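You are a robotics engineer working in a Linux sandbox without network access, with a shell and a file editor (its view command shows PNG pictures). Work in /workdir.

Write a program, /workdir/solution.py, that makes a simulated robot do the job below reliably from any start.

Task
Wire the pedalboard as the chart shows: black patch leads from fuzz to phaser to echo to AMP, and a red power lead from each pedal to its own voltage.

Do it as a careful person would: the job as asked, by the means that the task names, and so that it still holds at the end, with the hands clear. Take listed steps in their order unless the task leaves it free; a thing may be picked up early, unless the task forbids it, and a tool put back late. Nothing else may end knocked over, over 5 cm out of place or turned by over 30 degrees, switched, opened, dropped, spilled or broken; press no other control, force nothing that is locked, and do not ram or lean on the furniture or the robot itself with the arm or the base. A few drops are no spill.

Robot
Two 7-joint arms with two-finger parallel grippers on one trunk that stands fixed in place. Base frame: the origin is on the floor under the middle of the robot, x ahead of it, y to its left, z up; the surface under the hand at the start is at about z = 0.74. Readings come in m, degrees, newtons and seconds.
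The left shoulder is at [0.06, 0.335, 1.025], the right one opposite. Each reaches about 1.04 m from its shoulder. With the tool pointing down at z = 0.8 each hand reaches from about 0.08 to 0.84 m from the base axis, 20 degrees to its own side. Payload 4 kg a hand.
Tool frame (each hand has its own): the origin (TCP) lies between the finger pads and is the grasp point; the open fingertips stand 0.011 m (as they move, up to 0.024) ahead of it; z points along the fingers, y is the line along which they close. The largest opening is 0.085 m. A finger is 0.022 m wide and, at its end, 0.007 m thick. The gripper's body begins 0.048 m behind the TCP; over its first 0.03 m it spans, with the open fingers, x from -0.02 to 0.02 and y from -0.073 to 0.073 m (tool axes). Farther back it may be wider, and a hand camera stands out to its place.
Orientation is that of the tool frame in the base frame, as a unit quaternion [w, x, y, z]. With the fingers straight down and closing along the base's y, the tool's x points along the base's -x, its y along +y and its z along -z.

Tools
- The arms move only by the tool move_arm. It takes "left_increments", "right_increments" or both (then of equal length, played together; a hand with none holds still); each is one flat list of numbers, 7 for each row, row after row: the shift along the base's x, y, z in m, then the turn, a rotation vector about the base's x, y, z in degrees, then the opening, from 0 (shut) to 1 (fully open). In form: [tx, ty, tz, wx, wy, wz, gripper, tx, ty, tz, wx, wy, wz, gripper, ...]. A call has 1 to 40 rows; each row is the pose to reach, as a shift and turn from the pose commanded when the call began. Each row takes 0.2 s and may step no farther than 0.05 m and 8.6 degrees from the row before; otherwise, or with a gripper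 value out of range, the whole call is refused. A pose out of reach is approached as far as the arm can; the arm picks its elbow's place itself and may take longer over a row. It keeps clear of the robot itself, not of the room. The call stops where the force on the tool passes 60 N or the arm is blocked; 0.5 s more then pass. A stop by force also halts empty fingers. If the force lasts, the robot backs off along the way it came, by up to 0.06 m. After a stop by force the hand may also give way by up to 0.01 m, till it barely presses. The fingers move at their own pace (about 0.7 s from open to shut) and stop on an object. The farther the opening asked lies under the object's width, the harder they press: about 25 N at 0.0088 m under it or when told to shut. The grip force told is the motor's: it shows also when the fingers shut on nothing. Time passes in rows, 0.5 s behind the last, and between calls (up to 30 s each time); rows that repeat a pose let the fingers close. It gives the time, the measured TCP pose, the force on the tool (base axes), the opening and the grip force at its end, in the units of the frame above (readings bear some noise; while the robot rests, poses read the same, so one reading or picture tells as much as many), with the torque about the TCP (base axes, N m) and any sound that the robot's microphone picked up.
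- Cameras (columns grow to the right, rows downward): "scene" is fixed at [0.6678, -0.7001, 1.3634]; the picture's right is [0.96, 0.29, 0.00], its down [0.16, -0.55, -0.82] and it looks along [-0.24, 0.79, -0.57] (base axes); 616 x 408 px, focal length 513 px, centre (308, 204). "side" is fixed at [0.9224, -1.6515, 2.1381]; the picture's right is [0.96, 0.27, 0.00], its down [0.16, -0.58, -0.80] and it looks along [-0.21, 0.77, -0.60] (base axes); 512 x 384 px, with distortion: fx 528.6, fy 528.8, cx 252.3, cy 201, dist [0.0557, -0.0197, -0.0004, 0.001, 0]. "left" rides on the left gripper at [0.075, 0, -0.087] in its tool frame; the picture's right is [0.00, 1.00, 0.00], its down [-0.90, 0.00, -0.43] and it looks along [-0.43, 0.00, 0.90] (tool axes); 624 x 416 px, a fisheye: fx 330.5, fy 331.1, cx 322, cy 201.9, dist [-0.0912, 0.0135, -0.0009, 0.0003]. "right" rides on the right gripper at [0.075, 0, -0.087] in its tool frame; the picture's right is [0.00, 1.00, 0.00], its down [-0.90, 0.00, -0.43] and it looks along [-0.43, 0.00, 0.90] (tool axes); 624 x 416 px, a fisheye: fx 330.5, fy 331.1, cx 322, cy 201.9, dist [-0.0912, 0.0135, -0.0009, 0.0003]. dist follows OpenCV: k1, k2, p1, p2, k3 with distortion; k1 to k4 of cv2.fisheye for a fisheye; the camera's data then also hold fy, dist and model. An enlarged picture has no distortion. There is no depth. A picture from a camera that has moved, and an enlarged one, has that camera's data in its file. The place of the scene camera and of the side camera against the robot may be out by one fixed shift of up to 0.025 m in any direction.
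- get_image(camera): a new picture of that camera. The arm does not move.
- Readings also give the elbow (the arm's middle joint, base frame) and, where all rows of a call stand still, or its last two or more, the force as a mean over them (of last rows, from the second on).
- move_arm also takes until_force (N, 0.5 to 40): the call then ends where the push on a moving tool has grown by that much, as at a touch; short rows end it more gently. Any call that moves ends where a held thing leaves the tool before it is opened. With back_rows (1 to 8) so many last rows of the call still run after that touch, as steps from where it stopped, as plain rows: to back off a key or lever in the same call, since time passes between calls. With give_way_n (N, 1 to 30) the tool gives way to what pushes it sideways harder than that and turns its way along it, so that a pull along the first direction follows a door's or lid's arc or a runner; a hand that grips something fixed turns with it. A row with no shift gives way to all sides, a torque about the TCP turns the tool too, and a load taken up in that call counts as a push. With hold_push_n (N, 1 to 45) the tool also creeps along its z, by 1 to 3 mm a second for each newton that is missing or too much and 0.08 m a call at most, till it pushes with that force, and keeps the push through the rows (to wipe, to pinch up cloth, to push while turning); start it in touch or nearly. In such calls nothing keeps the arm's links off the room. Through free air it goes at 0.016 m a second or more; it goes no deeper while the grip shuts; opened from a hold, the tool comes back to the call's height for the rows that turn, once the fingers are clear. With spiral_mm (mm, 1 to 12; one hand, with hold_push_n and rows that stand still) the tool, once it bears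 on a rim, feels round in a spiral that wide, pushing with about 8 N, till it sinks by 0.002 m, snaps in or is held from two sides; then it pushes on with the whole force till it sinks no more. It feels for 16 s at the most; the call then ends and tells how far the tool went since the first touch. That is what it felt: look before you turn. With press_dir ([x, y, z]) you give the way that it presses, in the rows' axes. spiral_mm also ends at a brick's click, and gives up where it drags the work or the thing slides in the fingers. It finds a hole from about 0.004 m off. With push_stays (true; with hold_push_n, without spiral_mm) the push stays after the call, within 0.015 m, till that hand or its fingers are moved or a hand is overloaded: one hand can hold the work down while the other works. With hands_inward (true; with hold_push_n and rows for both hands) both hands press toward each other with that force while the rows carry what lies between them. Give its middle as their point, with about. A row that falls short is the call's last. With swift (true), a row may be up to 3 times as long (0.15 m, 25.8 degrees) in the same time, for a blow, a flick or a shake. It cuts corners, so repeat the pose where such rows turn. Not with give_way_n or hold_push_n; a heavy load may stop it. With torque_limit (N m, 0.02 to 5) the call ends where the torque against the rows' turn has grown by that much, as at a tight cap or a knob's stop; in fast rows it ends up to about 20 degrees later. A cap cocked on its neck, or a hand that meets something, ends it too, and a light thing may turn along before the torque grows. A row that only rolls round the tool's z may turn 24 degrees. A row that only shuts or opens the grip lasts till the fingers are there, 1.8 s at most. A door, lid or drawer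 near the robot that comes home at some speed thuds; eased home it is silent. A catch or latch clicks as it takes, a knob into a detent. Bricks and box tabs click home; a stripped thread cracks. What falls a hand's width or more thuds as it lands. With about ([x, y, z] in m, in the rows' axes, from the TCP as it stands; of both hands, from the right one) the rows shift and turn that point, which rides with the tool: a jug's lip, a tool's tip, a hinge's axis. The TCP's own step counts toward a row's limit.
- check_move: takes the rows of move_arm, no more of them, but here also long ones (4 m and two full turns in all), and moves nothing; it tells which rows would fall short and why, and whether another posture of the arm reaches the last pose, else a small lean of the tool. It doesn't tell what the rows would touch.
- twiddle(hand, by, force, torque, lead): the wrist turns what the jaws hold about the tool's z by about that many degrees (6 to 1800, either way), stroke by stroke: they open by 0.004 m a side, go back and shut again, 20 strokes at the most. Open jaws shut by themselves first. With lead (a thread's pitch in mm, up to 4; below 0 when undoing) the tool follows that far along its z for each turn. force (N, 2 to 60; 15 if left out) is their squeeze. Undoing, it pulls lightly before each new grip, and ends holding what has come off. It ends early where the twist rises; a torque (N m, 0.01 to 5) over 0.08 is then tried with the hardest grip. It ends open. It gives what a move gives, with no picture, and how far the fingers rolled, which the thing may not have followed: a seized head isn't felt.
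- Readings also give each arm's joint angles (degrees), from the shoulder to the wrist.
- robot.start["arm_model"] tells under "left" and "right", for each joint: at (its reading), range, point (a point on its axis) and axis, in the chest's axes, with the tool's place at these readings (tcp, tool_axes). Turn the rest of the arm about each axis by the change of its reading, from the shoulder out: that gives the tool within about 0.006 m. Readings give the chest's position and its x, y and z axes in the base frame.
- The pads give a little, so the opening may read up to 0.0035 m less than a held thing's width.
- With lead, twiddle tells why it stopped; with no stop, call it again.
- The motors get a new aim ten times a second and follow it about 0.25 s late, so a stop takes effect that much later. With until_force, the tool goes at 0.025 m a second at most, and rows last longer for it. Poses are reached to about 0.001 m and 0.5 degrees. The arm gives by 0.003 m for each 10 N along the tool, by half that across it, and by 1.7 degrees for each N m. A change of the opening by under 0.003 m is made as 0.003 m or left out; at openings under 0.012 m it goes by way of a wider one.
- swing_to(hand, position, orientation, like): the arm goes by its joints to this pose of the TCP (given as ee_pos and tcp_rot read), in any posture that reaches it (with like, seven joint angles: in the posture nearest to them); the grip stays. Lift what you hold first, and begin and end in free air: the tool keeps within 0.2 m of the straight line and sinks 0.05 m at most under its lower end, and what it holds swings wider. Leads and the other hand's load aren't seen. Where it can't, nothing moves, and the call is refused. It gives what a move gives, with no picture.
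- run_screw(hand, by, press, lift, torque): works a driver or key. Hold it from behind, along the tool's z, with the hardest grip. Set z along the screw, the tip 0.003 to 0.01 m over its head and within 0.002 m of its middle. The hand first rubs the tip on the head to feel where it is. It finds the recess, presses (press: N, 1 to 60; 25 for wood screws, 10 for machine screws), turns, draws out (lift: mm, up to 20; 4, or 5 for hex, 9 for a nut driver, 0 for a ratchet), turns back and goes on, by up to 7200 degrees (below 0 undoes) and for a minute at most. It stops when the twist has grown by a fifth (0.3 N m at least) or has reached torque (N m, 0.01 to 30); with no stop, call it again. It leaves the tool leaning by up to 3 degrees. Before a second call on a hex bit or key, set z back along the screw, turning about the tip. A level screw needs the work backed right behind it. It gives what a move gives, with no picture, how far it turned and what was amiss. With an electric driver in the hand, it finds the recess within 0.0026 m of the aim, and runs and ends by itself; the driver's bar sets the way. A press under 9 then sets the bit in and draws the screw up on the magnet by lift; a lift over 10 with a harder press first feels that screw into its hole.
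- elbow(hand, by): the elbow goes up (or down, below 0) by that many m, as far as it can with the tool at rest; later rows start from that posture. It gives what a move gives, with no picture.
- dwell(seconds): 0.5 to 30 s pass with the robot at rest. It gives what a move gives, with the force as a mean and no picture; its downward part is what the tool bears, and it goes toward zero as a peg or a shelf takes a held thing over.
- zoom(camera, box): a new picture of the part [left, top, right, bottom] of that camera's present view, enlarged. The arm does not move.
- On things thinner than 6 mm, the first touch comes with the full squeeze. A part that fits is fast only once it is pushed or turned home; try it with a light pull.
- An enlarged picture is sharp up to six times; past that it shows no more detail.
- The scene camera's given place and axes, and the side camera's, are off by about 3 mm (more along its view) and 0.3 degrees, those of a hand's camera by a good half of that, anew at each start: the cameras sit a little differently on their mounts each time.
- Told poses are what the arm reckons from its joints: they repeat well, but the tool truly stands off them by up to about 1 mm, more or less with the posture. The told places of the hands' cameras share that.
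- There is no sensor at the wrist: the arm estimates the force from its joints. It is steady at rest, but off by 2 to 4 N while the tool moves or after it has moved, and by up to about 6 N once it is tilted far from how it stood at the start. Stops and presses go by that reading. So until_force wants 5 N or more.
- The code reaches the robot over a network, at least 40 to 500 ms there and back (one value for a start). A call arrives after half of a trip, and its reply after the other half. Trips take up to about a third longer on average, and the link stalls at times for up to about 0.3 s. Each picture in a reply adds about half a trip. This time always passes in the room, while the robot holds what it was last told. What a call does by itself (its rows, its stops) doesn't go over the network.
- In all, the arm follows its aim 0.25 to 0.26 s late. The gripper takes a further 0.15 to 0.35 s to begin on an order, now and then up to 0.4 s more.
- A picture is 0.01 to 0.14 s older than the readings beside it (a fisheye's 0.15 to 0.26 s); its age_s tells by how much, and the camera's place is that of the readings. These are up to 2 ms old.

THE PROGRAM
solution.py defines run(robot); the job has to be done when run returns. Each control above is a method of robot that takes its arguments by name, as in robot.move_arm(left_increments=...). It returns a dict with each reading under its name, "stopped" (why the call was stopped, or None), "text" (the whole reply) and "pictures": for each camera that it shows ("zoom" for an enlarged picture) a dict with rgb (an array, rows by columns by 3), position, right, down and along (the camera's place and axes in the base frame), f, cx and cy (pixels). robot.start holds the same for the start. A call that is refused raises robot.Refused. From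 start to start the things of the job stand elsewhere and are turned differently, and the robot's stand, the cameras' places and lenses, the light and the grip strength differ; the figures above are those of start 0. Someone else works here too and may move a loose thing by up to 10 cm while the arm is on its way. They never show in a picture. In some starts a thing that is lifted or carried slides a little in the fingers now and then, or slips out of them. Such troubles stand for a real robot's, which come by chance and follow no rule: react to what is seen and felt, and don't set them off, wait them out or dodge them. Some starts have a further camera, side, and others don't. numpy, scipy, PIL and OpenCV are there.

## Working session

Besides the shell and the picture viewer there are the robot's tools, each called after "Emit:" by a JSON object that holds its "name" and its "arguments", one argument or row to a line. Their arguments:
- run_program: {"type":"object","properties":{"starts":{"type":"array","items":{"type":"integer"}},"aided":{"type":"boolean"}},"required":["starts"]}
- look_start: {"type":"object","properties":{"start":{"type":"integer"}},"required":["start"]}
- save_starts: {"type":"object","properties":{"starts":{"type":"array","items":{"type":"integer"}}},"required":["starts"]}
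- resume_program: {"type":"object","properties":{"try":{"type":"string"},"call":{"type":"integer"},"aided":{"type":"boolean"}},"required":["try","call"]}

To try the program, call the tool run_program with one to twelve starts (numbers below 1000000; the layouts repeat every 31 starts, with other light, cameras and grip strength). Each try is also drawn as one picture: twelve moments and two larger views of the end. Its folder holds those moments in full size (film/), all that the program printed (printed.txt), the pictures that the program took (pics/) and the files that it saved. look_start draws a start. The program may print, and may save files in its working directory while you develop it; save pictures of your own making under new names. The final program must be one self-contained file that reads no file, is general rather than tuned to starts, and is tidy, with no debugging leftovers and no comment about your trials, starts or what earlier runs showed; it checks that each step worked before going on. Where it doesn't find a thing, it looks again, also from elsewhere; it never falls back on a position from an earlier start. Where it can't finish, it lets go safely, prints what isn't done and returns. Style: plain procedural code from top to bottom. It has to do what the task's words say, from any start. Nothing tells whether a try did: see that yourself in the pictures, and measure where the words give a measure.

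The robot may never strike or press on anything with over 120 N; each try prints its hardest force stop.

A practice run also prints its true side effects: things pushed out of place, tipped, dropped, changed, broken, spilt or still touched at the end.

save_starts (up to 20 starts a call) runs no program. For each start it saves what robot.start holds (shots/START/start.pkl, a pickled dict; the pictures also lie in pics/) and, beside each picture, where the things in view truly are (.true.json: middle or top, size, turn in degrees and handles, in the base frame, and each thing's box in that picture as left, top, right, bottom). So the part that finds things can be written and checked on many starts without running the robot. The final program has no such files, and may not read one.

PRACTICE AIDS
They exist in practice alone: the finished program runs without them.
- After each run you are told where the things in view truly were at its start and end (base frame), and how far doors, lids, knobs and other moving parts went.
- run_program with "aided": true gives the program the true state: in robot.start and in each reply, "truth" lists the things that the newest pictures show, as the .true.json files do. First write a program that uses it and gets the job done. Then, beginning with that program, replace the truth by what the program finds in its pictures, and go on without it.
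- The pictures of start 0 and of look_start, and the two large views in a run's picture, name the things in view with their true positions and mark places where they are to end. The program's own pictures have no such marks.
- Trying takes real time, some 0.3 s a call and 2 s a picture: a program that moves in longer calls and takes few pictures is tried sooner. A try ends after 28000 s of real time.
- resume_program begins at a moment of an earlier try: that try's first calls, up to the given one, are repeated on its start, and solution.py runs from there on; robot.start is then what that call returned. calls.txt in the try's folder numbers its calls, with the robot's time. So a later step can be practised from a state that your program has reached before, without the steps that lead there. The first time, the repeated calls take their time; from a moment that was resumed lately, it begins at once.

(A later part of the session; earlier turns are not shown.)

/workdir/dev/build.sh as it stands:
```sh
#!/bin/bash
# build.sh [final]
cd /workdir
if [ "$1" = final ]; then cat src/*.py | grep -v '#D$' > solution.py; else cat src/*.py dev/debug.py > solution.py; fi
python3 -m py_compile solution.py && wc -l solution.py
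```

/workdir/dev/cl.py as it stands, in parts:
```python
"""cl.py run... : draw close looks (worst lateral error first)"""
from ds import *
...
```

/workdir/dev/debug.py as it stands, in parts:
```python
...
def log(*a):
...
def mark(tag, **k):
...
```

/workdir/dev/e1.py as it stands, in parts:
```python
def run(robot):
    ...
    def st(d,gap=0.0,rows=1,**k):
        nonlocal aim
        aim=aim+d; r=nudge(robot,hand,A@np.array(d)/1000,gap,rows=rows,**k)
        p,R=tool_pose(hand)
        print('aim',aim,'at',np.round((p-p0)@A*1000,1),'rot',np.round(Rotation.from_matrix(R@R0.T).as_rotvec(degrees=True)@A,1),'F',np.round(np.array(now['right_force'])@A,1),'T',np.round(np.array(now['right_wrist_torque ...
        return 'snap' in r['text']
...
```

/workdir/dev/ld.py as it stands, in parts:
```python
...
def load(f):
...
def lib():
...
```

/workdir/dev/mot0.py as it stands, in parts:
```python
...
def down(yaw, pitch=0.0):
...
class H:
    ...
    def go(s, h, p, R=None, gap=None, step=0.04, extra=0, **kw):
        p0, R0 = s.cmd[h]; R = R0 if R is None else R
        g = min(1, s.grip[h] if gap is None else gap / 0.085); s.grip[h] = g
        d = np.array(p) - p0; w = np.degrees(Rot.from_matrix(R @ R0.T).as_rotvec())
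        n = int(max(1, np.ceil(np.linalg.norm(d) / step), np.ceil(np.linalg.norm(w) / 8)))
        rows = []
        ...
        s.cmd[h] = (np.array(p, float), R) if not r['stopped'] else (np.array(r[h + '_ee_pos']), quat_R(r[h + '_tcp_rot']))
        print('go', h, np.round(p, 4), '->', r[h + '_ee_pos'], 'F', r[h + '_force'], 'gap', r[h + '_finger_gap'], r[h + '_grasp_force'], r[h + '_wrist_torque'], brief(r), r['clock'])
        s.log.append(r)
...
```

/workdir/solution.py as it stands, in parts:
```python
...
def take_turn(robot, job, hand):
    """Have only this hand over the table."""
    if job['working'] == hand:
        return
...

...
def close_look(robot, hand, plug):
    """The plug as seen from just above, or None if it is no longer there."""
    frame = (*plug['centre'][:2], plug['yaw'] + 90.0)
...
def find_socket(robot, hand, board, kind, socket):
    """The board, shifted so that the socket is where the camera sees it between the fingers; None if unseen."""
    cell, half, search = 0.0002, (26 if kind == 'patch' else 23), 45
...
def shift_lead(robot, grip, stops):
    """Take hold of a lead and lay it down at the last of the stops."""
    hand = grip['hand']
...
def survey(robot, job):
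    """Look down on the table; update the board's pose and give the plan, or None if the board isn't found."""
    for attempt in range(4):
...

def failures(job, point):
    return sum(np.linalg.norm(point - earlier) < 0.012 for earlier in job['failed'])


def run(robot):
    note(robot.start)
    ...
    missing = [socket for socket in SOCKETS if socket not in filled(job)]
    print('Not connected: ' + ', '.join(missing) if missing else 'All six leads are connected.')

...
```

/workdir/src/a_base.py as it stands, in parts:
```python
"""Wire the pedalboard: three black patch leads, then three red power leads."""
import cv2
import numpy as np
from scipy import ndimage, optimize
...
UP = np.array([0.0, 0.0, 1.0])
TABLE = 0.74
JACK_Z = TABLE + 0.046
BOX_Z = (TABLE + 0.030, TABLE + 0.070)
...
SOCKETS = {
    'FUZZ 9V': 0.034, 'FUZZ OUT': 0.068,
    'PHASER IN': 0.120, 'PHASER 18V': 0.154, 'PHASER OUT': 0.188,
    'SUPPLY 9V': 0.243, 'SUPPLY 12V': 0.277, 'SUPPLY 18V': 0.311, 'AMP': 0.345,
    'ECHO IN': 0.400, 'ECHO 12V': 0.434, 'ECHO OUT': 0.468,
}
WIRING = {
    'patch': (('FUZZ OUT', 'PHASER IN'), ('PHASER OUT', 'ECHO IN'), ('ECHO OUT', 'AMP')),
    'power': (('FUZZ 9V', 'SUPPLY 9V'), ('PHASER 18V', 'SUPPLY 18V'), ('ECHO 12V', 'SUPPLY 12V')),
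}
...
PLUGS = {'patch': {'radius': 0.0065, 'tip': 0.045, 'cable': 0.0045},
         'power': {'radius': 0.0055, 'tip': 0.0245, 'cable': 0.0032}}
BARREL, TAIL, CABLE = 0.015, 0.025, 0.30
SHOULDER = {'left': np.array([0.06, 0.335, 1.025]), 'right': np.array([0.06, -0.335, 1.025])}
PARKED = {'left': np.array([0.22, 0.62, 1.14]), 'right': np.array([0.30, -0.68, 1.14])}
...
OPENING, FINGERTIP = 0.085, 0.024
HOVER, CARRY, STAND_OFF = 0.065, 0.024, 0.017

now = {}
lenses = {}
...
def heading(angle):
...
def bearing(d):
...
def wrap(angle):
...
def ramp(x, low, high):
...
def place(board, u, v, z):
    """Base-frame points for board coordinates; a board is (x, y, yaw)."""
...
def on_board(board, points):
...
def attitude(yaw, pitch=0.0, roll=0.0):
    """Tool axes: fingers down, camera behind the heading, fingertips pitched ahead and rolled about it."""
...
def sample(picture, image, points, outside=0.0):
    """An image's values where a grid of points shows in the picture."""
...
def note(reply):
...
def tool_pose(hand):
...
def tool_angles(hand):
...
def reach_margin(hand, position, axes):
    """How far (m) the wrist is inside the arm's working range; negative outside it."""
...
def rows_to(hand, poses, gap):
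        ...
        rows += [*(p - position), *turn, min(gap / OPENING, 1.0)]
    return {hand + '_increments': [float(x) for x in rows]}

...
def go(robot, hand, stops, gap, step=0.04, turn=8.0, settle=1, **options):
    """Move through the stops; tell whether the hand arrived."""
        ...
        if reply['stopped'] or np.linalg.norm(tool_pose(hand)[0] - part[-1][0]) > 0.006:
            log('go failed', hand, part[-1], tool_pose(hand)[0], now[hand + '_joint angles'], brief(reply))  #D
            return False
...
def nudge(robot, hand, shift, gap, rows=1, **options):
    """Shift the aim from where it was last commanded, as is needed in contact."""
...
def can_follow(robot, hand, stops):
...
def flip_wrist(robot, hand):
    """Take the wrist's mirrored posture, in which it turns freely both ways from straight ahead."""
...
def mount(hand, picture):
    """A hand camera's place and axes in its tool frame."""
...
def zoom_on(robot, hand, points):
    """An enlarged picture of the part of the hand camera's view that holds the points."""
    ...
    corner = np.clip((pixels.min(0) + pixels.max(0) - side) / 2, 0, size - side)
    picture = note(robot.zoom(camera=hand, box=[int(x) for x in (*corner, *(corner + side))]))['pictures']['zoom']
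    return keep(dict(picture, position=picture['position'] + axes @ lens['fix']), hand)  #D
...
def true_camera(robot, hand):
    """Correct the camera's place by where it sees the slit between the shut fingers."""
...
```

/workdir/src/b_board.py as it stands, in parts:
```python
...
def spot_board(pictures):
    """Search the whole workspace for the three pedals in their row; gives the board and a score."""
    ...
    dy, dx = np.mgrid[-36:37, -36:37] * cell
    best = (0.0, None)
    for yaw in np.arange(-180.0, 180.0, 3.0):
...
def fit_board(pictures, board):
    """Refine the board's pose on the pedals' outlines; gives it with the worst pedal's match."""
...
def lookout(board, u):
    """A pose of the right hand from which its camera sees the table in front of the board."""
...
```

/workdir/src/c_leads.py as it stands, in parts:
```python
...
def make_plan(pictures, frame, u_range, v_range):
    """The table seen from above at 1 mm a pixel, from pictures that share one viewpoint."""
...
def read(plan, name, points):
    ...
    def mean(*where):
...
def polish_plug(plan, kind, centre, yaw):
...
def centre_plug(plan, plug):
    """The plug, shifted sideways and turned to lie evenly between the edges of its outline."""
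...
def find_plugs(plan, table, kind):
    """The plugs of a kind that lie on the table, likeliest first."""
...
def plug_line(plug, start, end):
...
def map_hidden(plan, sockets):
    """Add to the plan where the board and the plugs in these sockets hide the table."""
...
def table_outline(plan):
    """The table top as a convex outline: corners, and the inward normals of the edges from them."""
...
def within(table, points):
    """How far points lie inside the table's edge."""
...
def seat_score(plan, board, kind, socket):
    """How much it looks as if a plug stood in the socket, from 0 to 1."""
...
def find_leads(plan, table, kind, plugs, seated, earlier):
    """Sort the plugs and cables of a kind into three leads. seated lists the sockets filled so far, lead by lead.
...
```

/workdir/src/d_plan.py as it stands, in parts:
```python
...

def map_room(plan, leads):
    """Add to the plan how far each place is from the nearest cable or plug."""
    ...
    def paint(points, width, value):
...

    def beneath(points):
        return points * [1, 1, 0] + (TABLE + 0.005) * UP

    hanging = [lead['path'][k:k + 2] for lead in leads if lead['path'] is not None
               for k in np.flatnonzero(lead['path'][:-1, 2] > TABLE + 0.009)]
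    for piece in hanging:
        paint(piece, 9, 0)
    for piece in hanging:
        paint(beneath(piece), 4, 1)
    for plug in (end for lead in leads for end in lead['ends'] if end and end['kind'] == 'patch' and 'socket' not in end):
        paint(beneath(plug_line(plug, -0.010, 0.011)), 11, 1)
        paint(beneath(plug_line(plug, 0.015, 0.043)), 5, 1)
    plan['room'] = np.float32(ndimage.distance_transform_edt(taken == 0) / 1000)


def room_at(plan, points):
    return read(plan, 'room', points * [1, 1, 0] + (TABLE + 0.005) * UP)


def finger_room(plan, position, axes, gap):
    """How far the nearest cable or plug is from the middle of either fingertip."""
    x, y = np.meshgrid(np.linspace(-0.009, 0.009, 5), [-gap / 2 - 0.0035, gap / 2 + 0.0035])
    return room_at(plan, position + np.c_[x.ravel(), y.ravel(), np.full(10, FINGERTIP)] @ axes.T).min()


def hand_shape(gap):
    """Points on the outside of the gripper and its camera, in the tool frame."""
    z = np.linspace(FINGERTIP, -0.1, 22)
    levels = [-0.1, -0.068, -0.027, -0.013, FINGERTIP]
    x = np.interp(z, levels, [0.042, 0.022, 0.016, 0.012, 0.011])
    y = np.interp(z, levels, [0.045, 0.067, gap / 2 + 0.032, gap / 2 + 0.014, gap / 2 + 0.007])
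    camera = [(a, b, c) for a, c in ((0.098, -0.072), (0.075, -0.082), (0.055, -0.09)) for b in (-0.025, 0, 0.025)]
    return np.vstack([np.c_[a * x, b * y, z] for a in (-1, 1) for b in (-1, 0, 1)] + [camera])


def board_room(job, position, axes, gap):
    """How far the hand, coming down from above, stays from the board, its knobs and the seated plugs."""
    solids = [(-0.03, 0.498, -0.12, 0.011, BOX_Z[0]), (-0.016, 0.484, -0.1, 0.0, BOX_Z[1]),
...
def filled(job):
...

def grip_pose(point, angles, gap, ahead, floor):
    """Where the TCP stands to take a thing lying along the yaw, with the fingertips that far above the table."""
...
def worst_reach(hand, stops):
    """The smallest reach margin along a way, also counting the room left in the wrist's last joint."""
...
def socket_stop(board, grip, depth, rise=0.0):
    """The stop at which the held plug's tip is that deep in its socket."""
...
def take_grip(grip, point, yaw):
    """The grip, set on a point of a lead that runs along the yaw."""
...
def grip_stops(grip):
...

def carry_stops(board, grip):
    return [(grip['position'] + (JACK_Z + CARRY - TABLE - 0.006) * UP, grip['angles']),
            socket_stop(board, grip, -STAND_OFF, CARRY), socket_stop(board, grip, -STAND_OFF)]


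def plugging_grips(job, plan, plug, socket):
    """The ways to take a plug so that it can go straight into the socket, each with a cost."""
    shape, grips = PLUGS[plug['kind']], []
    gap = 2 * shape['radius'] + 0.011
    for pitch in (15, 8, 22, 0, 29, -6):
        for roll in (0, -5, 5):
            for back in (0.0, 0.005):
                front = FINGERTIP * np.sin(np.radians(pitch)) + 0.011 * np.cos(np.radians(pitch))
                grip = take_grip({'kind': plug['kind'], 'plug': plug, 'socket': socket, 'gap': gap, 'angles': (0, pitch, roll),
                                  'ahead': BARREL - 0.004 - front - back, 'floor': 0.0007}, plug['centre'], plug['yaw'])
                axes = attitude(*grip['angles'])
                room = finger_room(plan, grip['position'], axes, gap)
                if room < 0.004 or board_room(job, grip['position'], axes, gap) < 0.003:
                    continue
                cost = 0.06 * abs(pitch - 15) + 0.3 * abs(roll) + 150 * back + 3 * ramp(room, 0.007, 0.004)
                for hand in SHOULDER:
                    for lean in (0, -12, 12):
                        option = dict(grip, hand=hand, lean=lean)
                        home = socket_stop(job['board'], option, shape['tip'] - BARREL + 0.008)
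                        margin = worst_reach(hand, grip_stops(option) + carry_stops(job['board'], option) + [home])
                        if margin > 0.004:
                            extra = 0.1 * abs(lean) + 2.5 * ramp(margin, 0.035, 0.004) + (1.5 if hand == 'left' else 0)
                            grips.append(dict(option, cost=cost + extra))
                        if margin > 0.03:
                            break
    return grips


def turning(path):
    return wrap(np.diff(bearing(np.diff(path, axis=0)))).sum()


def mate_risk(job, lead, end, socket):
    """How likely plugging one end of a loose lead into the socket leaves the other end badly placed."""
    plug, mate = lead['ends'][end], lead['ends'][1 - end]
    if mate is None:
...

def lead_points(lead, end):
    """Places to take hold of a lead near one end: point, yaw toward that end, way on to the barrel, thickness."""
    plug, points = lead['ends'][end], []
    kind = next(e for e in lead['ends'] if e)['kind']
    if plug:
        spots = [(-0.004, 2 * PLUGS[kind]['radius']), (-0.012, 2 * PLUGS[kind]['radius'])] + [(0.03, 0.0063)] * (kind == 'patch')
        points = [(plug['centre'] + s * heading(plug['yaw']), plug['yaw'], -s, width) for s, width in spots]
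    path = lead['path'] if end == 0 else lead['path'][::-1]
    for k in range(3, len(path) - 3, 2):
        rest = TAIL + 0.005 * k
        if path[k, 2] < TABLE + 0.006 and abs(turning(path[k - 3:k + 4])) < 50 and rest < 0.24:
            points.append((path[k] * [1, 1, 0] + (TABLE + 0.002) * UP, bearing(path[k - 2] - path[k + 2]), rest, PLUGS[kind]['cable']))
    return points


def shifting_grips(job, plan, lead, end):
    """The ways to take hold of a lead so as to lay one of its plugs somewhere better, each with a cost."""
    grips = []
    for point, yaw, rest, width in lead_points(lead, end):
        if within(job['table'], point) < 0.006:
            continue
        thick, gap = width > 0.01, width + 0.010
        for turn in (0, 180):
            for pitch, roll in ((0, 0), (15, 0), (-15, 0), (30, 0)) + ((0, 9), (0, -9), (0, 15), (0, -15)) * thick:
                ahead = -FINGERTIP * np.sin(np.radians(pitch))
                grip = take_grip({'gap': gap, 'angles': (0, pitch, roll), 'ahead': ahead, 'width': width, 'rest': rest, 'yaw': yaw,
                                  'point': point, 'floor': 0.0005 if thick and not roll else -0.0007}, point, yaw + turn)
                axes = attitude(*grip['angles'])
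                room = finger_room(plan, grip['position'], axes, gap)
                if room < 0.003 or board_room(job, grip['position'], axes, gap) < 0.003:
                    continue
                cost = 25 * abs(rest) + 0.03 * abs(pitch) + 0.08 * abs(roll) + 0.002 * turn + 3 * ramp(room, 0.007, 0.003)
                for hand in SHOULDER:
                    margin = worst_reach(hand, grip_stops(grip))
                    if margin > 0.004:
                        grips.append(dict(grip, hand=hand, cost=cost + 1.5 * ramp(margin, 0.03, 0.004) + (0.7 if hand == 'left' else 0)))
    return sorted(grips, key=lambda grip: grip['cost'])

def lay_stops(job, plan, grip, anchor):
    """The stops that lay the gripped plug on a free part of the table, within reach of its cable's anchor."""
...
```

View /tmp/a.png

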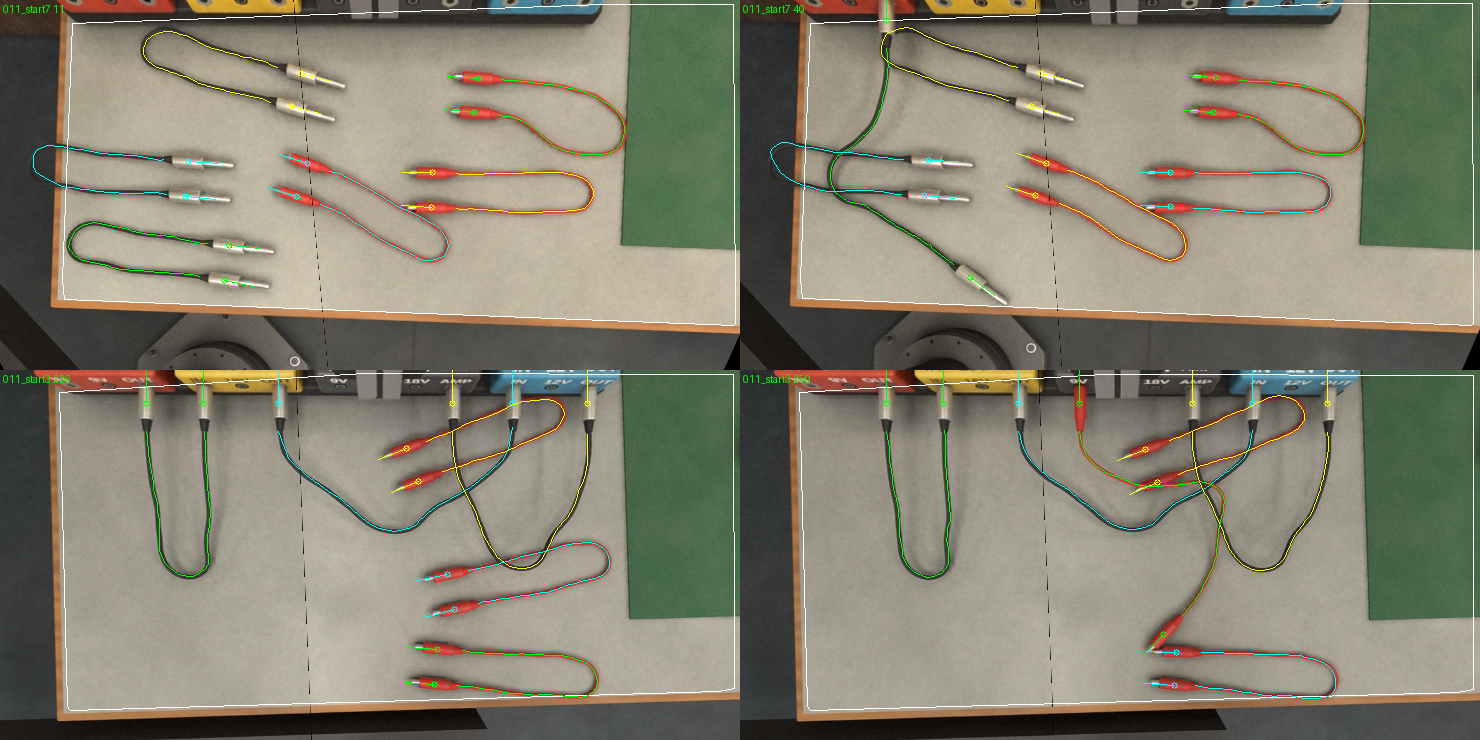

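```bash
cd /workdir; cp -r src /tmp/src_old; python3 - <<'E'
p='/workdir/src/d_plan.py'; s=open(p).read()
a=s.index("def map_room("); b=s.index("def room_at(")
s=s[:a]+'''def beneath(points):
    return points * [1, 1, 0] + (TABLE + 0.005) * UP


def map_room(plan, leads, plugs):
    """Add to the plan how far each place is from the nearest cable or plug."""
    taken = np.uint8(np.maximum(plan['patch'], plan['power']) > 0.45)
    hanging = [lead['path'][k:k + 2] for lead in leads if lead['path'] is not None
               for k in np.flatnonzero(lead['path'][:-1, 2] > TABLE + 0.009)]
    for piece in hanging:
        paint(plan, taken, piece, 9, 0)
    for piece in hanging:
        paint(plan, taken, beneath(piece), 4, 1)
    for plug in plugs:
        shape = PLUGS[plug['kind']]
        paint(plan, taken, beneath(plug_line(plug, -0.010, 0.011)), int(2000 * shape['radius']) - 1, 1)
        paint(plan, taken, beneath(plug_line(plug, BARREL, shape['tip'] - 0.002)), 5, 1)
    plan['room'] = np.float32(ndimage.distance_transform_edt(taken == 0) / 1000)


def map_overhead(plan, leads, sockets):
    """Add to the plan the points that a plug may lie under: cables, seated plugs and the board's front edge."""
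    board = plan['frame']
    points = [lead['path'] for lead in leads if lead['path'] is not None]
    points += [place(board, SOCKETS[socket], np.arange(0.0, 0.045, 0.005), JACK_Z) for socket in sockets]
    plan['overhead'] = np.vstack(points + [place(board, np.arange(-0.03, 0.5, 0.005), 0.012, BOX_Z[0])])


def way_out(plan, plug):
    """How far the plug must be drawn back so that it lifts nothing with its front."""
    tip = PLUGS[plug['kind']]['tip']
    behind, across, _ = ((plan['overhead'] - plug['centre']) @ attitude(plug['yaw'])).T
    crossing = (abs(across) < 0.007) & (behind < 0.0) & (-behind < tip + 0.004)
    return np.max(tip + 0.012 + behind[crossing], initial=0.0)


'''+s[b:]
s=s.replace("return read(plan, 'room', points * [1, 1, 0] + (TABLE + 0.005) * UP)","return read(plan, 'room', beneath(points))")
a=s.index("def carry_stops("); b=s.index("def turning(")
s=s[:a]+'''def carry_stops(board, grip):
    """From the table to just before the socket: drawn clear, lifted, across and down."""
    clear = grip['position'] - grip['retreat'] * heading(grip['angles'][0])
    return [(clear + 0.002 * UP, grip['angles']), (clear + (JACK_Z + CARRY - TABLE - 0.006) * UP, grip['angles']),
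            socket_stop(board, grip, -STAND_OFF, CARRY), socket_stop(board, grip, -STAND_OFF)]


def fit_fingers(job, plan, grip, point, yaw):
    """The grip set on the point with the widest opening that has room, and a cost for its tightness; or None."""
    for play, tightness in ((0.011, 0.0), (0.0075, 1.0), (0.005, 2.5)):
        fitted = take_grip(dict(grip, gap=grip['width'] + play), point, yaw)
        axes = attitude(*fitted['angles'])
        room = finger_room(plan, fitted['position'], axes, fitted['gap'])
        if room > 0.0042 and board_room(job, fitted['position'], axes, fitted['gap']) > 0.003:
            return dict(fitted, cost=tightness + 2 * ramp(room, 0.007, 0.004))
    return None


def plugging_grips(job, plan, plug, socket):
    """The ways to take a plug so that it can go straight into the socket, each with a cost."""
    shape, board, grips = PLUGS[plug['kind']], job['board'], []
    common = {'kind': plug['kind'], 'plug': plug, 'socket': socket, 'width': 2 * shape['radius'], 'floor': 0.0007,
              'retreat': way_out(plan, plug)}
    for pitch, roll, back in itertools.product((15, 8, 22, 0, 29, -6), (0, -5, 5), (0.0, 0.005)):
        front = FINGERTIP * np.sin(np.radians(pitch)) + 0.011 * np.cos(np.radians(pitch))
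        grip = dict(common, angles=(0, pitch, roll), ahead=BARREL - 0.004 - front - back)
        grip = fit_fingers(job, plan, grip, plug['centre'], plug['yaw'])
        if not grip or board_room(job, carry_stops(board, dict(grip, lean=0))[0][0], attitude(*grip['angles']), grip['gap']) < 0.002:
            continue
        cost = grip['cost'] + 0.06 * abs(pitch - 15) + 0.3 * abs(roll) + 150 * back + 40 * grip['retreat']
        for hand in SHOULDER:
            for lean in (0, -12, 12):
                option = dict(grip, hand=hand, lean=lean)
                home = socket_stop(board, option, shape['tip'] - BARREL + 0.008)
                margin = worst_reach(hand, grip_stops(option) + carry_stops(board, option) + [home])
                if margin > 0.004:
                    extra = 0.1 * abs(lean) + 2.5 * ramp(margin, 0.035, 0.004) + (1.5 if hand == 'left' else 0)
                    grips.append(dict(option, cost=cost + extra))
                if margin > 0.03:
                    break
    return grips


'''+s[b:]
a=s.index("def lead_points("); b=s.index("def lay_stops(")
s=s[:a]+'''def lead_points(lead, end):
    """Places to take hold of a lead near one end: point, yaw toward that end, way on to the barrel, thickness."""
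    plug, points = lead['ends'][end], []
    kind = next(e for e in lead['ends'] if e)['kind']
    if plug:
        spots = [(-0.004, 2 * PLUGS[kind]['radius']), (-0.012, 2 * PLUGS[kind]['radius'])] + [(0.03, 0.0063)] * (kind == 'patch')
        points = [(plug['centre'] + s * heading(plug['yaw']), plug['yaw'], -s, width) for s, width in spots]
    path = lead['path'] if end == 0 else lead['path'][::-1]
    for k in range(3, len(path) - 3, 2):
        rest = TAIL + 0.005 * k
        if path[k, 2] < TABLE + 0.006 and abs(turning(path[k - 3:k + 4])) < 50 and rest < 0.24:
            points.append((path[k] * [1, 1, 0] + (TABLE + 0.002) * UP, bearing(path[k - 2] - path[k + 2]), rest, PLUGS[kind]['cable']))
    return points


def shifting_grips(job, plan, lead, end, leads):
    """The ways to take hold of a lead so as to lay one of its plugs somewhere better, each with a cost."""
    others = np.vstack([np.zeros((1, 3))] + [other['path'] for other in leads if other is not lead and other['path'] is not None])
    grips = []
    for point, yaw, rest, width in lead_points(lead, end):
        thick = width > 0.01
        if within(job['table'], point) < 0.006 or not thick and np.linalg.norm((others - point)[:, :2], axis=1).min() < 0.009:
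            continue
        for turn, (pitch, roll) in itertools.product((0, 180), ((0, 0), (15, 0), (-15, 0), (30, 0), (0, 9), (0, -9), (0, 15), (0, -15))):
            grip = {'angles': (0, pitch, roll), 'ahead': -FINGERTIP * np.sin(np.radians(pitch)), 'width': width, 'rest': rest, 'yaw': yaw,
                    'point': point, 'floor': 0.0005 if thick and not roll else -0.0007, 'hanging': lead['ends'][end] is None}
            grip = fit_fingers(job, plan, grip, point, yaw + turn) if thick or not roll else None
            for hand in SHOULDER if grip else ():
                margin = worst_reach(hand, grip_stops(grip))
                cost = grip['cost'] + 25 * abs(rest) + 0.03 * abs(pitch) + 0.08 * abs(roll) + 0.002 * turn + 2 * failures(job, point)
                if margin > 0.004:
                    grips.append(dict(grip, hand=hand, cost=cost + 1.5 * ramp(margin, 0.03, 0.004) + (0.7 if hand == 'left' else 0)))
    return grips


'''+s[b:]
s=s.replace('''def grip_pose(point''','''def failures(job, point):
    return sum(np.linalg.norm(point - earlier) < 0.012 for earlier in job['failed'])


def grip_pose(point''',1)
open(p,'w').write(s)
p='/workdir/src/a_base.py'; s=open(p).read()
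s=s.replace('import cv2\n','import itertools\n\nimport cv2\n',1)
s=s.replace("HOVER, CARRY, STAND_OFF = 0.065, 0.024, 0.017\n","HOVER, CARRY, STAND_OFF = 0.065, 0.024, 0.017\nSNAG = 11.0\n")
open(p,'w').write(s)
E
cat > src/e_act.py <<'E'


# ---------------------------------------------------------------- handling a plug

def ready(board, hand):
    return lookout(board, 0.28) if hand == 'right' else (place(board, 0.08, 0.17, 1.03), (board[2], 0, 0))


def take_turn(robot, job, hand):
    """Have only this hand over the table."""
    if job['working'] == hand:
        return
    if job['working']:
        other = job['working']
        go(robot, other, [ready(job['board'], other), (PARKED[other], (job['board'][2], 0, 0))], 0.0, settle=0)
    go(robot, hand, [ready(job['board'], hand)], 0.0)
    job['working'] = hand


def set_gap(robot, hand, gap):
    return nudge(robot, hand, np.zeros(3), gap, rows=3)


def let_go(robot, hand, gap):
    """Open the fingers and draw them straight up, clear of all cables."""
    if now[hand + '_finger_gap'] < gap - 0.003:
        set_gap(robot, hand, gap)
    position, angles = tool_pose(hand)[0], tool_angles(hand)
    if position[2] < TABLE + 0.10:
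        go(robot, hand, [(position * [1, 1, 0] + (TABLE + 0.10) * UP, angles)], gap, step=0.02, settle=0)
    if position[2] < TABLE + 0.16:
        go(robot, hand, [(position * [1, 1, 0] + (TABLE + 0.16) * UP, angles)], gap + 0.012, step=0.03, settle=0)


def holds(hand, width):
    return -0.0036 < now[hand + '_finger_gap'] - width < 0.0016 and now[hand + '_finger_gap'] > 0.0008


def carry(robot, hand, stops):
    """Move what is held through the stops, but not against a cable that has caught."""
    return go(robot, hand, stops, 0.0, step=0.02, turn=7.0, settle=0, until_force=SNAG)


def lay_down(robot, hand, stops, gap):
    """Carry what is held to the last stop, or as far as it will go, and leave it on the table."""
    position, angles = stops[-1]
    if now[hand + '_finger_gap'] > 0.0008:
        if not carry(robot, hand, stops[:-1] + [(position + 0.012 * UP, angles)]):
            position, angles = tool_pose(hand)[0] * [1, 1, 0] + position[2] * UP, tool_angles(hand)
        go(robot, hand, [(position, angles)], 0.0, step=0.004, settle=0, until_force=8.0)
    let_go(robot, hand, gap)


def close_look(robot, hand, plug):
    """The plug as seen from just above, or None if it is no longer there."""
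    frame = (*plug['centre'][:2], plug['yaw'] + 90.0)
    picture = zoom_on(robot, hand, place(frame, [-0.06, -0.06, 0.06, 0.06], [-0.045, 0.045] * 2, TABLE))
    plan = make_plan([picture], frame, (-0.065, 0.065), (-0.05, 0.05))
    seen = centre_plug(plan, polish_plug(plan, plug['kind'], plug['centre'], plug['yaw']))
    log('close look', np.round((seen['centre'] - plug['centre']) @ attitude(plug['yaw']) * 1000, 1), round(wrap(seen['yaw'] - plug['yaw']), 1), round(seen['score'], 2), round(plug['score'], 2))  #D
    mark('close', plug=plug, seen=seen)  #D
    return seen if seen['score'] > 0.4 else None


def pinch(robot, grip):
    """Come down from the hover, shut the fingers and tell whether they hold something of the right width."""
    hand, position, angles = grip['hand'], grip['position'], grip['angles']
    if go(robot, hand, [(position + 0.045 * UP, angles)], grip['gap'], step=0.02, settle=0):
        go(robot, hand, [(position + 0.016 * UP, angles)], grip['gap'], step=0.01, until_force=SNAG)
        go(robot, hand, [(position, angles)], grip['gap'], step=0.004, until_force=9.0)
        log('down', np.round((tool_pose(hand)[0] - position) * 1000, 1), now[hand + '_force'], now['stopped'])  #D
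        if tool_pose(hand)[0][2] < position[2] + 0.0018:
            set_gap(robot, hand, 0.0)
            log('gap', now[hand + '_finger_gap'], now[hand + '_grasp_force'], now[hand + '_force'])  #D
            if holds(hand, grip['width']):
                return True
    let_go(robot, hand, grip['gap'])
    return False


def find_socket(robot, hand, board, kind, socket):
    """The board, shifted so that the socket is where the camera sees it between the fingers; None if unseen."""
    cell, half, search = 0.0002, (26 if kind == 'patch' else 23), 45
    z, u = np.mgrid[half + search:-half - search - 1:-1, -half - search:half + search + 1] * cell
    grid = place(board, SOCKETS[socket] + u, 0.0, JACK_Z + z)
    picture = zoom_on(robot, hand, place(board, SOCKETS[socket] + np.array([-0.02, 0.02] * 2), [-0.02, -0.02, 0.075, 0.075], JACK_Z))
    radius = np.hypot(*np.mgrid[-half:half + 1, -half:half + 1]) * cell
    pattern = radius > 0.0038 if kind == 'patch' else abs(radius - 0.00375) < 0.0003
    face = sample(picture, np.float32(picture['rgb']).mean(2), grid)
    match = cv2.matchTemplate(face, cv2.GaussianBlur(np.float32(pattern), (0, 0), 1.5), cv2.TM_CCOEFF_NORMED)
    row, column = np.unravel_index(match.argmax(), match.shape)
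    eye = picture['position']
    sight = grid[row + half, column + half] - eye
    shift = eye + sight * (JACK_Z - eye[2]) / sight[2] - place(board, SOCKETS[socket], 0.0, JACK_Z)
    log('socket', socket, round(float(match.max()), 2), np.round(np.array(on_board((0, 0, board[2]), shift)) * 1000, 1))  #D
    mark('socket', board=board, socket=socket, kind=kind)  #D
    return board + [shift[0], shift[1], 0.0] if match.max() > (0.7 if kind == 'patch' else 0.5) else None


def rock(robot, hand, centre, way, advance, gap):
    """Rock the held plug about its own axis, through centre, while the aim advances along it."""
    position, axes = tool_pose(hand)
    angles = []
    for side in (10.0, -10.0):
        turn = Rotation.from_rotvec(side * way, degrees=True).as_matrix()
        if reach_margin(hand, centre + turn @ (position - centre), turn @ axes) > 0.002:
            angles += [side / 2, side, side / 2, 0.0]
    angles = angles or [0.0]
    rows = [float(x) for k, a in enumerate(angles, 1) for x in (*(advance * k / len(angles) * way), *(a * way), gap / OPENING)]
    return note(robot.move_arm(**{hand + '_increments': rows}, about=[float(x) for x in centre - position]))


def work_along(robot, hand, centre, way, travel, limit, gap=0.0):
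    """Work the held plug along its socket with no more than the limit's force, rocking it where it binds.

    Gives whether it snapped home and how far the hand went."""
    start, idle = tool_pose(hand)[0], np.array(now[hand + '_force'])
    aim = gone = force = 0.0
    home, stalls = False, 0
    while not home and gone < travel and stalls < (4 if limit > 15.0 else 1):
        step = float(np.clip(min((limit - force) / 2000, limit / 1500 - aim + gone), 0.0, 0.004 if force < 5.0 else 0.002))
        if force < 10.0 and aim - gone < 0.007:
            reply = nudge(robot, hand, step * way, gap, rows=2)
        else:
            reply = rock(robot, hand, centre + gone * way, way, step, gap)
        aim, before = aim + step, gone
        gone, force = (tool_pose(hand)[0] - start) @ way, (idle - now[hand + '_force']) @ way
        stalls = stalls + 1 if step < 0.0012 and gone - before < 0.0006 else 0
        home = 'snap' in reply['text']
        log('   push aim %.1f gone %.1f F %.1f' % (aim * 1000, gone * 1000, force), np.round((now[hand + '_force'] - idle) @ attitude(bearing(way)), 1)[1:], now[hand + '_finger_gap'], 'SNAP' * home)  #D
        if reply['stopped']:
            return home, gone
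    if aim - gone > 0.0015:
        home = 'snap' in nudge(robot, hand, (gone - aim) * way, gap)['text'] or home
    return home, gone


def change_grip(robot, hand, stops, gap):
    """Slide the opened fingers along a plug that stands in its socket, and close them to the gap."""
    set_gap(robot, hand, 0.022)
    angles = tool_angles(hand)
    go(robot, hand, [(stop, angles) for stop in stops], 0.022, step=0.005, until_force=9.0)
    set_gap(robot, hand, gap)


def insert(robot, board, grip, rise):
    """Work the plug into its socket. Gives 'home', 'out' (it is before the socket again) or 'stuck'."""
    hand, inward = grip['hand'], heading(board[2])
    centre = place(board, SOCKETS[grip['socket']], BARREL, JACK_Z)
    long_pin, full = grip['kind'] == 'patch', PLUGS[grip['kind']]['tip'] - BARREL
    go(robot, hand, [socket_stop(board, grip, -0.005, rise)], 0.0, step=0.01, until_force=SNAG)
    home, depth = False, -0.005
    if long_pin:
        depth += work_along(robot, hand, centre, inward, 0.013, 12.0)[1]
    if depth > 0.006 or not long_pin:
        home, gone = work_along(robot, hand, centre, inward, full + 0.006 - depth, 19.0)
        depth += gone
    if not home and long_pin and depth > 0.011:
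        behind = tool_pose(hand)[0] - 0.034 * inward
        change_grip(robot, hand, [behind, behind - 0.009 * UP], 0.006)
        home = work_along(robot, hand, centre, inward, max(full - depth, 0.0) + 0.02, 25.0, 0.006)[0]
        if not home:
            behind = tool_pose(hand)[0] + 0.009 * UP
            change_grip(robot, hand, [behind, behind + 0.025 * inward], 0.0)
            depth = full
    if home:
        return 'home'
    if depth > 0.003 and work_along(robot, hand, centre, -inward, depth, 19.0)[1] < depth - 0.004:
        return 'stuck'
    return 'out' if carry(robot, hand, [socket_stop(board, grip, -STAND_OFF)]) or depth < 0.003 else 'stuck'


def connect(robot, job, grip):
    """Take the plug, carry it to its socket and push it home; else put it back. Gives what became of it."""
    hand, board = grip['hand'], job['board']
    plug = go(robot, hand, grip_stops(grip)[:1], grip['gap']) and close_look(robot, hand, grip['plug'])
    if not plug:
        let_go(robot, hand, grip['gap'])
        return 'out'
    grip = take_grip(grip, plug['centre'], plug['yaw'])
    if not pinch(robot, grip):
        return 'out'
    position, axes = tool_pose(hand)
    grip['held'] = (plug['centre'] - position) @ axes * [1, 0, 1]
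    way = carry_stops(board, grip)
    arrived = carry(robot, hand, way[:3]) and holds(hand, grip['width'])
    arrived = arrived and go(robot, hand, way[3:], 0.0, step=0.012, until_force=SNAG)
    log('carried', arrived, now[hand + '_finger_gap'], now[hand + '_force'], now[hand + '_joint angles'])  #D
    for rise in (0.0, 0.0035, -0.0035) if arrived else ():
        seen = find_socket(robot, hand, board, grip['kind'], grip['socket']) if holds(hand, grip['width']) else None
        if seen is None:
            break
        board = seen
        result = insert(robot, board, grip, rise)
        if result != 'out':
            let_go(robot, hand, grip['width'] + 0.009)
            return result
    above = tool_pose(hand)[0] * [1, 1, 0] + max(way[2][0][2], tool_pose(hand)[0][2]) * UP
    lifted = tool_pose(hand)[0][2] > way[0][0][2] + 0.02
    lay_down(robot, hand, [(above, tool_angles(hand)), way[1]] * int(lifted) + [way[0]], grip['gap'])
    return 'out'


def shift_lead(robot, grip, stops):
    """Take hold of a lead and lay it down at the last of the stops."""
    if not go(robot, grip['hand'], grip_stops(grip)[:1], grip['gap']) or not pinch(robot, grip):
        return False
    lay_down(robot, grip['hand'], stops, grip['gap'])
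    return True


# ---------------------------------------------------------------- the job

def search_board(robot, job):
    """Look for the board afresh, with the right hand out of the fixed camera's way."""
    for place_, yaw in (((0.40, -0.30, 1.20), 0.0), ((0.36, -0.02, 1.20), 45.0), ((0.30, -0.62, 1.16), 0.0)):
        go(robot, 'right', [(np.array(place_), (yaw, 10, 0))], 0.0)
        board, score = spot_board([note(robot.get_image(camera=c))['pictures'][c] for c in ('scene', 'right')])
        log('search', board, score)  #D
        if score > 2.0:
            job['board'] = board
            return


def survey(robot, job):
    """Look down on the table; update the board's pose and give the plan, or None if the board isn't found."""
    take_turn(robot, job, 'right')
    for attempt in range(4):
        board = job['board']
        go(robot, 'right', [lookout(board, (0.28, 0.22, 0.33)[(job['view'] + attempt) % 3])], 0.0)
        pictures = [zoom_on(robot, 'right', place(board, [a, a, b, b], [-0.11, 0.31] * 2, [BOX_Z[1], TABLE] * 2))
                    for a, b in ((-0.09, 0.3), (0.22, 0.61))]
        fitted, match = fit_board(pictures, board)
        log('survey', np.round(fitted, 4), round(match, 2), now['clock'])  #D
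        if match < 0.3:
            search_board(robot, job)
            continue
        job['board'] = fitted
        if np.hypot(*(fitted - board)[:2]) < 0.03:
            mark('survey', board=fitted, seated=job['seated'], earlier=job['earlier'], table=job['table'])  #D
            return make_plan(pictures, fitted, (-0.1, 0.64), (-0.03, 0.34))
    return None


def check_seats(robot, job):
    """Survey the table, and strike off the sockets that are seen to be empty from two sides. Gives the plan."""
    suspects = [(kind, sockets, socket) for kind in PLUGS for sockets in job['seated'][kind] for socket in sockets]
    for look in range(2):
        plan = survey(robot, job)
        if plan is None:
            return None
        suspects = [(kind, sockets, socket) for kind, sockets, socket in suspects if seat_score(plan, job['board'], kind, socket) < 0.3]
        if not suspects:
            break
        log('SUSPECT', [s[2] for s in suspects])  #D
        job['view'] += 1
    for kind, sockets, socket in suspects:
        sockets.remove(socket)
        job['stuck'].discard(socket)
    return plan


def read_table(job, plan):
    """The leads of each kind, each with how sure their pairing is. Adds to the plan where there is room."""
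    job['table'] = job['table'] or table_outline(plan)
    map_hidden(plan, filled(job))
    found, leads, plugs = {}, [], []
    for kind in PLUGS:
        loose = find_plugs(plan, job['table'], kind)
        found[kind] = find_leads(plan, job['table'], kind, loose, job['seated'][kind], job['earlier'][kind])
        job['earlier'][kind] = [np.array([end['centre'] for end in lead['ends']]) for lead in found[kind][0]
                                if all(end and 'socket' not in end for end in lead['ends'])]
        leads += found[kind][0]
        plugs += [plug for plug in loose if plug['score'] > 0.6]
    map_room(plan, leads, plugs)
    map_overhead(plan, leads, filled(job))
    return found


def plug_one_end(robot, job, plan, ends, sockets, done):
    """Try the best grip that plugs one of the ends into one of the sockets. Tells whether there was one."""
    grips = []
    for (lead, end), socket in itertools.product(ends, sockets):
        plug = lead['ends'][end]
        if plug and within(job['table'], plug['centre']) > 0.0 and failures(job, plug['centre']) % 3 < 2:
            risk = 0.0 if done else mate_risk(job, lead, end, socket) + 6 * on_board(job['board'], plug['centre'])[1]
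            risk += 2.5 * failures(job, plug['centre'])
            grips += [dict(grip, cost=grip['cost'] + risk) for grip in plugging_grips(job, plan, plug, socket)]
    for grip in sorted(grips, key=lambda grip: grip['cost'])[:8]:
        take_turn(robot, job, grip['hand'])
        home = socket_stop(job['board'], grip, PLUGS[grip['kind']]['tip'] - BARREL + 0.006)
        log('try', grip['hand'], grip['socket'], np.int32(np.array(on_board(job['board'], grip['plug']['centre'])) * 1000), grip['angles'][1:], grip['lean'], 'gap', round(grip['gap'], 4), 'retreat', round(grip['retreat'], 3), round(grip['cost'], 1))  #D
        if can_follow(robot, grip['hand'], grip_stops(grip) + carry_stops(job['board'], grip) + [home]):
            result = connect(robot, job, grip)
            log({'home': 'SEATED', 'out': 'FAILED', 'stuck': 'STUCK'}[result], grip['socket'], now['clock'])  #D
            if result == 'out':
                job['failed'].append(grip['plug']['centre'])
            else:
                done.append(grip['socket'])
                job['stuck'].update([grip['socket']] * (result == 'stuck'))
            return True
    return False


def free_one_end(robot, job, plan, ends, leads):
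    """Lay one of the ends where it can be seen and taken."""
    options = []
    for lead, end in ends:
        other = lead['ends'][1 - end]
        anchor = other['centre'] - 0.05 * heading(other['yaw']) if other and 'socket' in other else None
        options += [(grip, anchor) for grip in shifting_grips(job, plan, lead, end, leads)]
    for grip, anchor in sorted(options, key=lambda option: option[0]['cost'])[:16]:
        stops = lay_stops(job, plan, grip, anchor)
        if stops:
            take_turn(robot, job, grip['hand'])
            log('SHIFT', grip['hand'], np.int32(np.array(on_board(job['board'], grip['point'])) * 1000), np.round(grip['angles']), grip['rest'], round(grip['cost'], 1))  #D
            if can_follow(robot, grip['hand'], grip_stops(grip) + stops):
                shift_lead(robot, grip, stops)
                job['failed'].append(grip['point'])
                return
    job['failed'] += [lead['ends'][end]['centre'] for lead, end in ends if lead['ends'][end]]
    log('NOTHING TO DO')  #D


def next_step(robot, job, plan, kind, index, attempt):
    """Bring a connection one step on: plug in one end, or lay a plug where it can be taken."""
    found = read_table(job, plan)
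    leads, margin = found[kind]
    log('leads', [(round(l['cost'], 1), [e and (e.get('socket') or (*np.int32(np.array(on_board(job['board'], e['centre'])) * 1000).tolist(), int(wrap(e['yaw'] - job['board'][2])), round(float(e['score']), 2))) for e in l['ends']]) for l in leads], round(margin, 1))  #D
    done = job['seated'][kind][index]
    sockets = [socket for socket in WIRING[kind][index] if socket not in done]
    if done:
        ends = [(lead, 1) for lead in leads if lead['ends'][0] and lead['ends'][0].get('socket') == done[0]]
    else:
        ends = [(lead, end) for lead in leads if lead['ends'][0] and 'socket' not in lead['ends'][0] for end in (0, 1)]
    unsure = done and (margin < 3.0 or ends[0][0]['ends'][1] is None)
    if unsure and attempt == 0:
        log('UNSURE')  #D
        return
    if unsure and attempt < 4 or not plug_one_end(robot, job, plan, ends, sockets, done):
        free_one_end(robot, job, plan, ends, found['patch'][0] + found['power'][0])


def wire(robot, job):
    """Work through the connections in the chart's order. One that won't go is left till the others are made."""
    connections = [(kind, index) for kind in WIRING for index in range(3)]
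    tries = dict.fromkeys(connections, 0)
    for step in range(70):
        plan = check_seats(robot, job)
        open_ = [c for c in connections if len(job['seated'][c[0]][c[1]]) < 2 and tries[c] < 16]
        if plan is None or not open_:
            return
        kind, index = min(open_, key=lambda c: tries[c] // 8)
        before = len(filled(job))
        next_step(robot, job, plan, kind, index, tries[kind, index])
        progress = len(filled(job)) > before
        tries[kind, index] = 0 if progress else tries[kind, index] + 1
        job['view'] = 0 if progress else job['view'] + 1


def run(robot):
    note(robot.start)
    for hand in SHOULDER:
        lenses[hand] = mount(hand, robot.start['pictures'][hand])
    board, score = spot_board([robot.start['pictures'][camera] for camera in ('scene', 'left', 'right')])
    job = {'board': board, 'table': None, 'working': None, 'view': 0, 'failed': [], 'stuck': set(),
           'seated': {kind: [[], [], []] for kind in WIRING}, 'earlier': {kind: [] for kind in WIRING}}
    try:
        for hand in ('left', 'right'):
            flip_wrist(robot, hand)
            true_camera(robot, hand)
            if hand == 'left':
                go(robot, hand, [(PARKED[hand], (board[2], 0, 0))], 0.0, settle=0)
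        if score < 2.0:
            search_board(robot, job)
        wire(robot, job)
    except robot.Refused as refusal:
        print('The robot refused a move:', refusal)
        let_go(robot, job['working'] or 'right', 0.024)
    missing = [socket for socket in SOCKETS if socket not in filled(job) or socket in job['stuck']]
    print('Not plugged home: ' + ', '.join(missing) if missing else 'All six leads are connected.')
E
sed -i 's/    best = (0.0, None)/    best = (-1.0, None)/' src/b_board.py; dev/build.sh; cd dev; python3 - <<'E'
from ld import *
import pickle
S=lib()
for n in range(31):
    st=pickle.load(open(f'/workdir/shots/{n}/start.pkl','rb'))
    b,sc=S.spot_board([st['pictures'][c] for c in ('scene','left','right')]); s2=S.spot_board([st['pictures']['scene']])[1]
    print(n,round(sc,1),round(s2,1),[round(S.reach_margin('right',p,S.attitude(*a)),3) for p,a in (S.lookout(b,u) for u in (.28,.22,.33))],end=' | ')
E
```

```text
1255 solution.py
0 4.1 2.6 [np.float64(0.075), np.float64(0.06), np.float64(0.058)] | 1 4.0 2.5 [np.float64(0.084), np.float64(0.069), np.float64(0.066)] | 2 3.6 2.1 [np.float64(0.086), np.float64(0.087), np.float64(0.08)] | 3 4.2 2.6 [np.float64(0.091), np.float64(0.091), np.float64(0.091)] | 4 4.2 2.6 [np.float64(0.092), np.float64(0.092), np.float64(0.092)] | 5 3.9 2.5 [np.float64(0.08), np.float64(0.063), np.float64(0.071)] | 6 4.0 2.5 [np.float64(0.068), np.float64(0.073), np.float64(0.06)] | 7 3.8 2.5 [np.float64(0.086), np.float64(0.068), np.float64(0.071)] | 8 4.3 2.5 [np.float64(0.094), np.float64(0.094), np.float64(0.094)] | 9 4.0 2.6 [np.float64(0.077), np.float64(0.065), np.float64(0.058)] | 10 4.2 2.6 [np.float64(0.097), np.float64(0.097), np.float64(0.097)] | 11 3.6 2.5 [np.float64(0.059), np.float64(0.069), np.float64(0.073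)] | 12 4.1 2.5 [np.float64(0.07), np.float64(0.081), np.float64(0.086)] | 13 3.7 2.4 [np.float64(0.067), np.float64(0.076), np.float64(0.079)] | 14 4.1 2.5 [np.float64(0.077), np.float64(0.064), np.float64(0.06)] | 15 3.7 2.6 [np.float64(0.065), np.float64(0.064), np.float64(0.065)] | 16 4.3 2.6 [np.float64(0.081), np.float64(0.08), np.float64(0.081)] | 17 3.7 2.6 [np.float64(0.069), np.float64(0.077), np.float64(0.081)] | 18 4.0 2.3 [np.float64(0.083), np.float64(0.082), np.float64(0.083)] | 19 3.8 2.2 [np.float64(0.058), np.float64(0.067), np.float64(0.074)] | 20 4.2 2.6 [np.float64(0.082), np.float64(0.06), np.float64(0.07)] | 21 3.9 2.1 [np.float64(0.079), np.float64(0.087), np.float64(0.068)] | 22 3.5 2.3 [np.float64(0.08), np.float64(0.063), np.float64(0.071)] | 23 4.1 2.5 [np.float64(0.091), np.float64(0.091), np.float64(0.09)] | 24 4.0 2.6 [np.float64(0.085), np.float64(0.063), np.float64(0.074)] | 25 4.3 2.6 [np.float64(0.06), np.float64(0.076), np.float64(0.07)] | 26 4.1 2.6 [np.float64(0.07), np.float64(0.083), np.float64(0.085)] | 27 4.4 2.5 [np.float64(0.091), np.float64(0.091), np.float64(0.091)] | 28 3.9 2.6 [np.float64(0.07), np.float64(0.081), np.float64(0.086)] | 29 3.9 2.4 [np.float64(0.068), np.float64(0.075), np.float64(0.085)] | 30 3.6 2.3 [np.float64(0.077), np.float64(0.059), np.float64(0.062)] | 
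```

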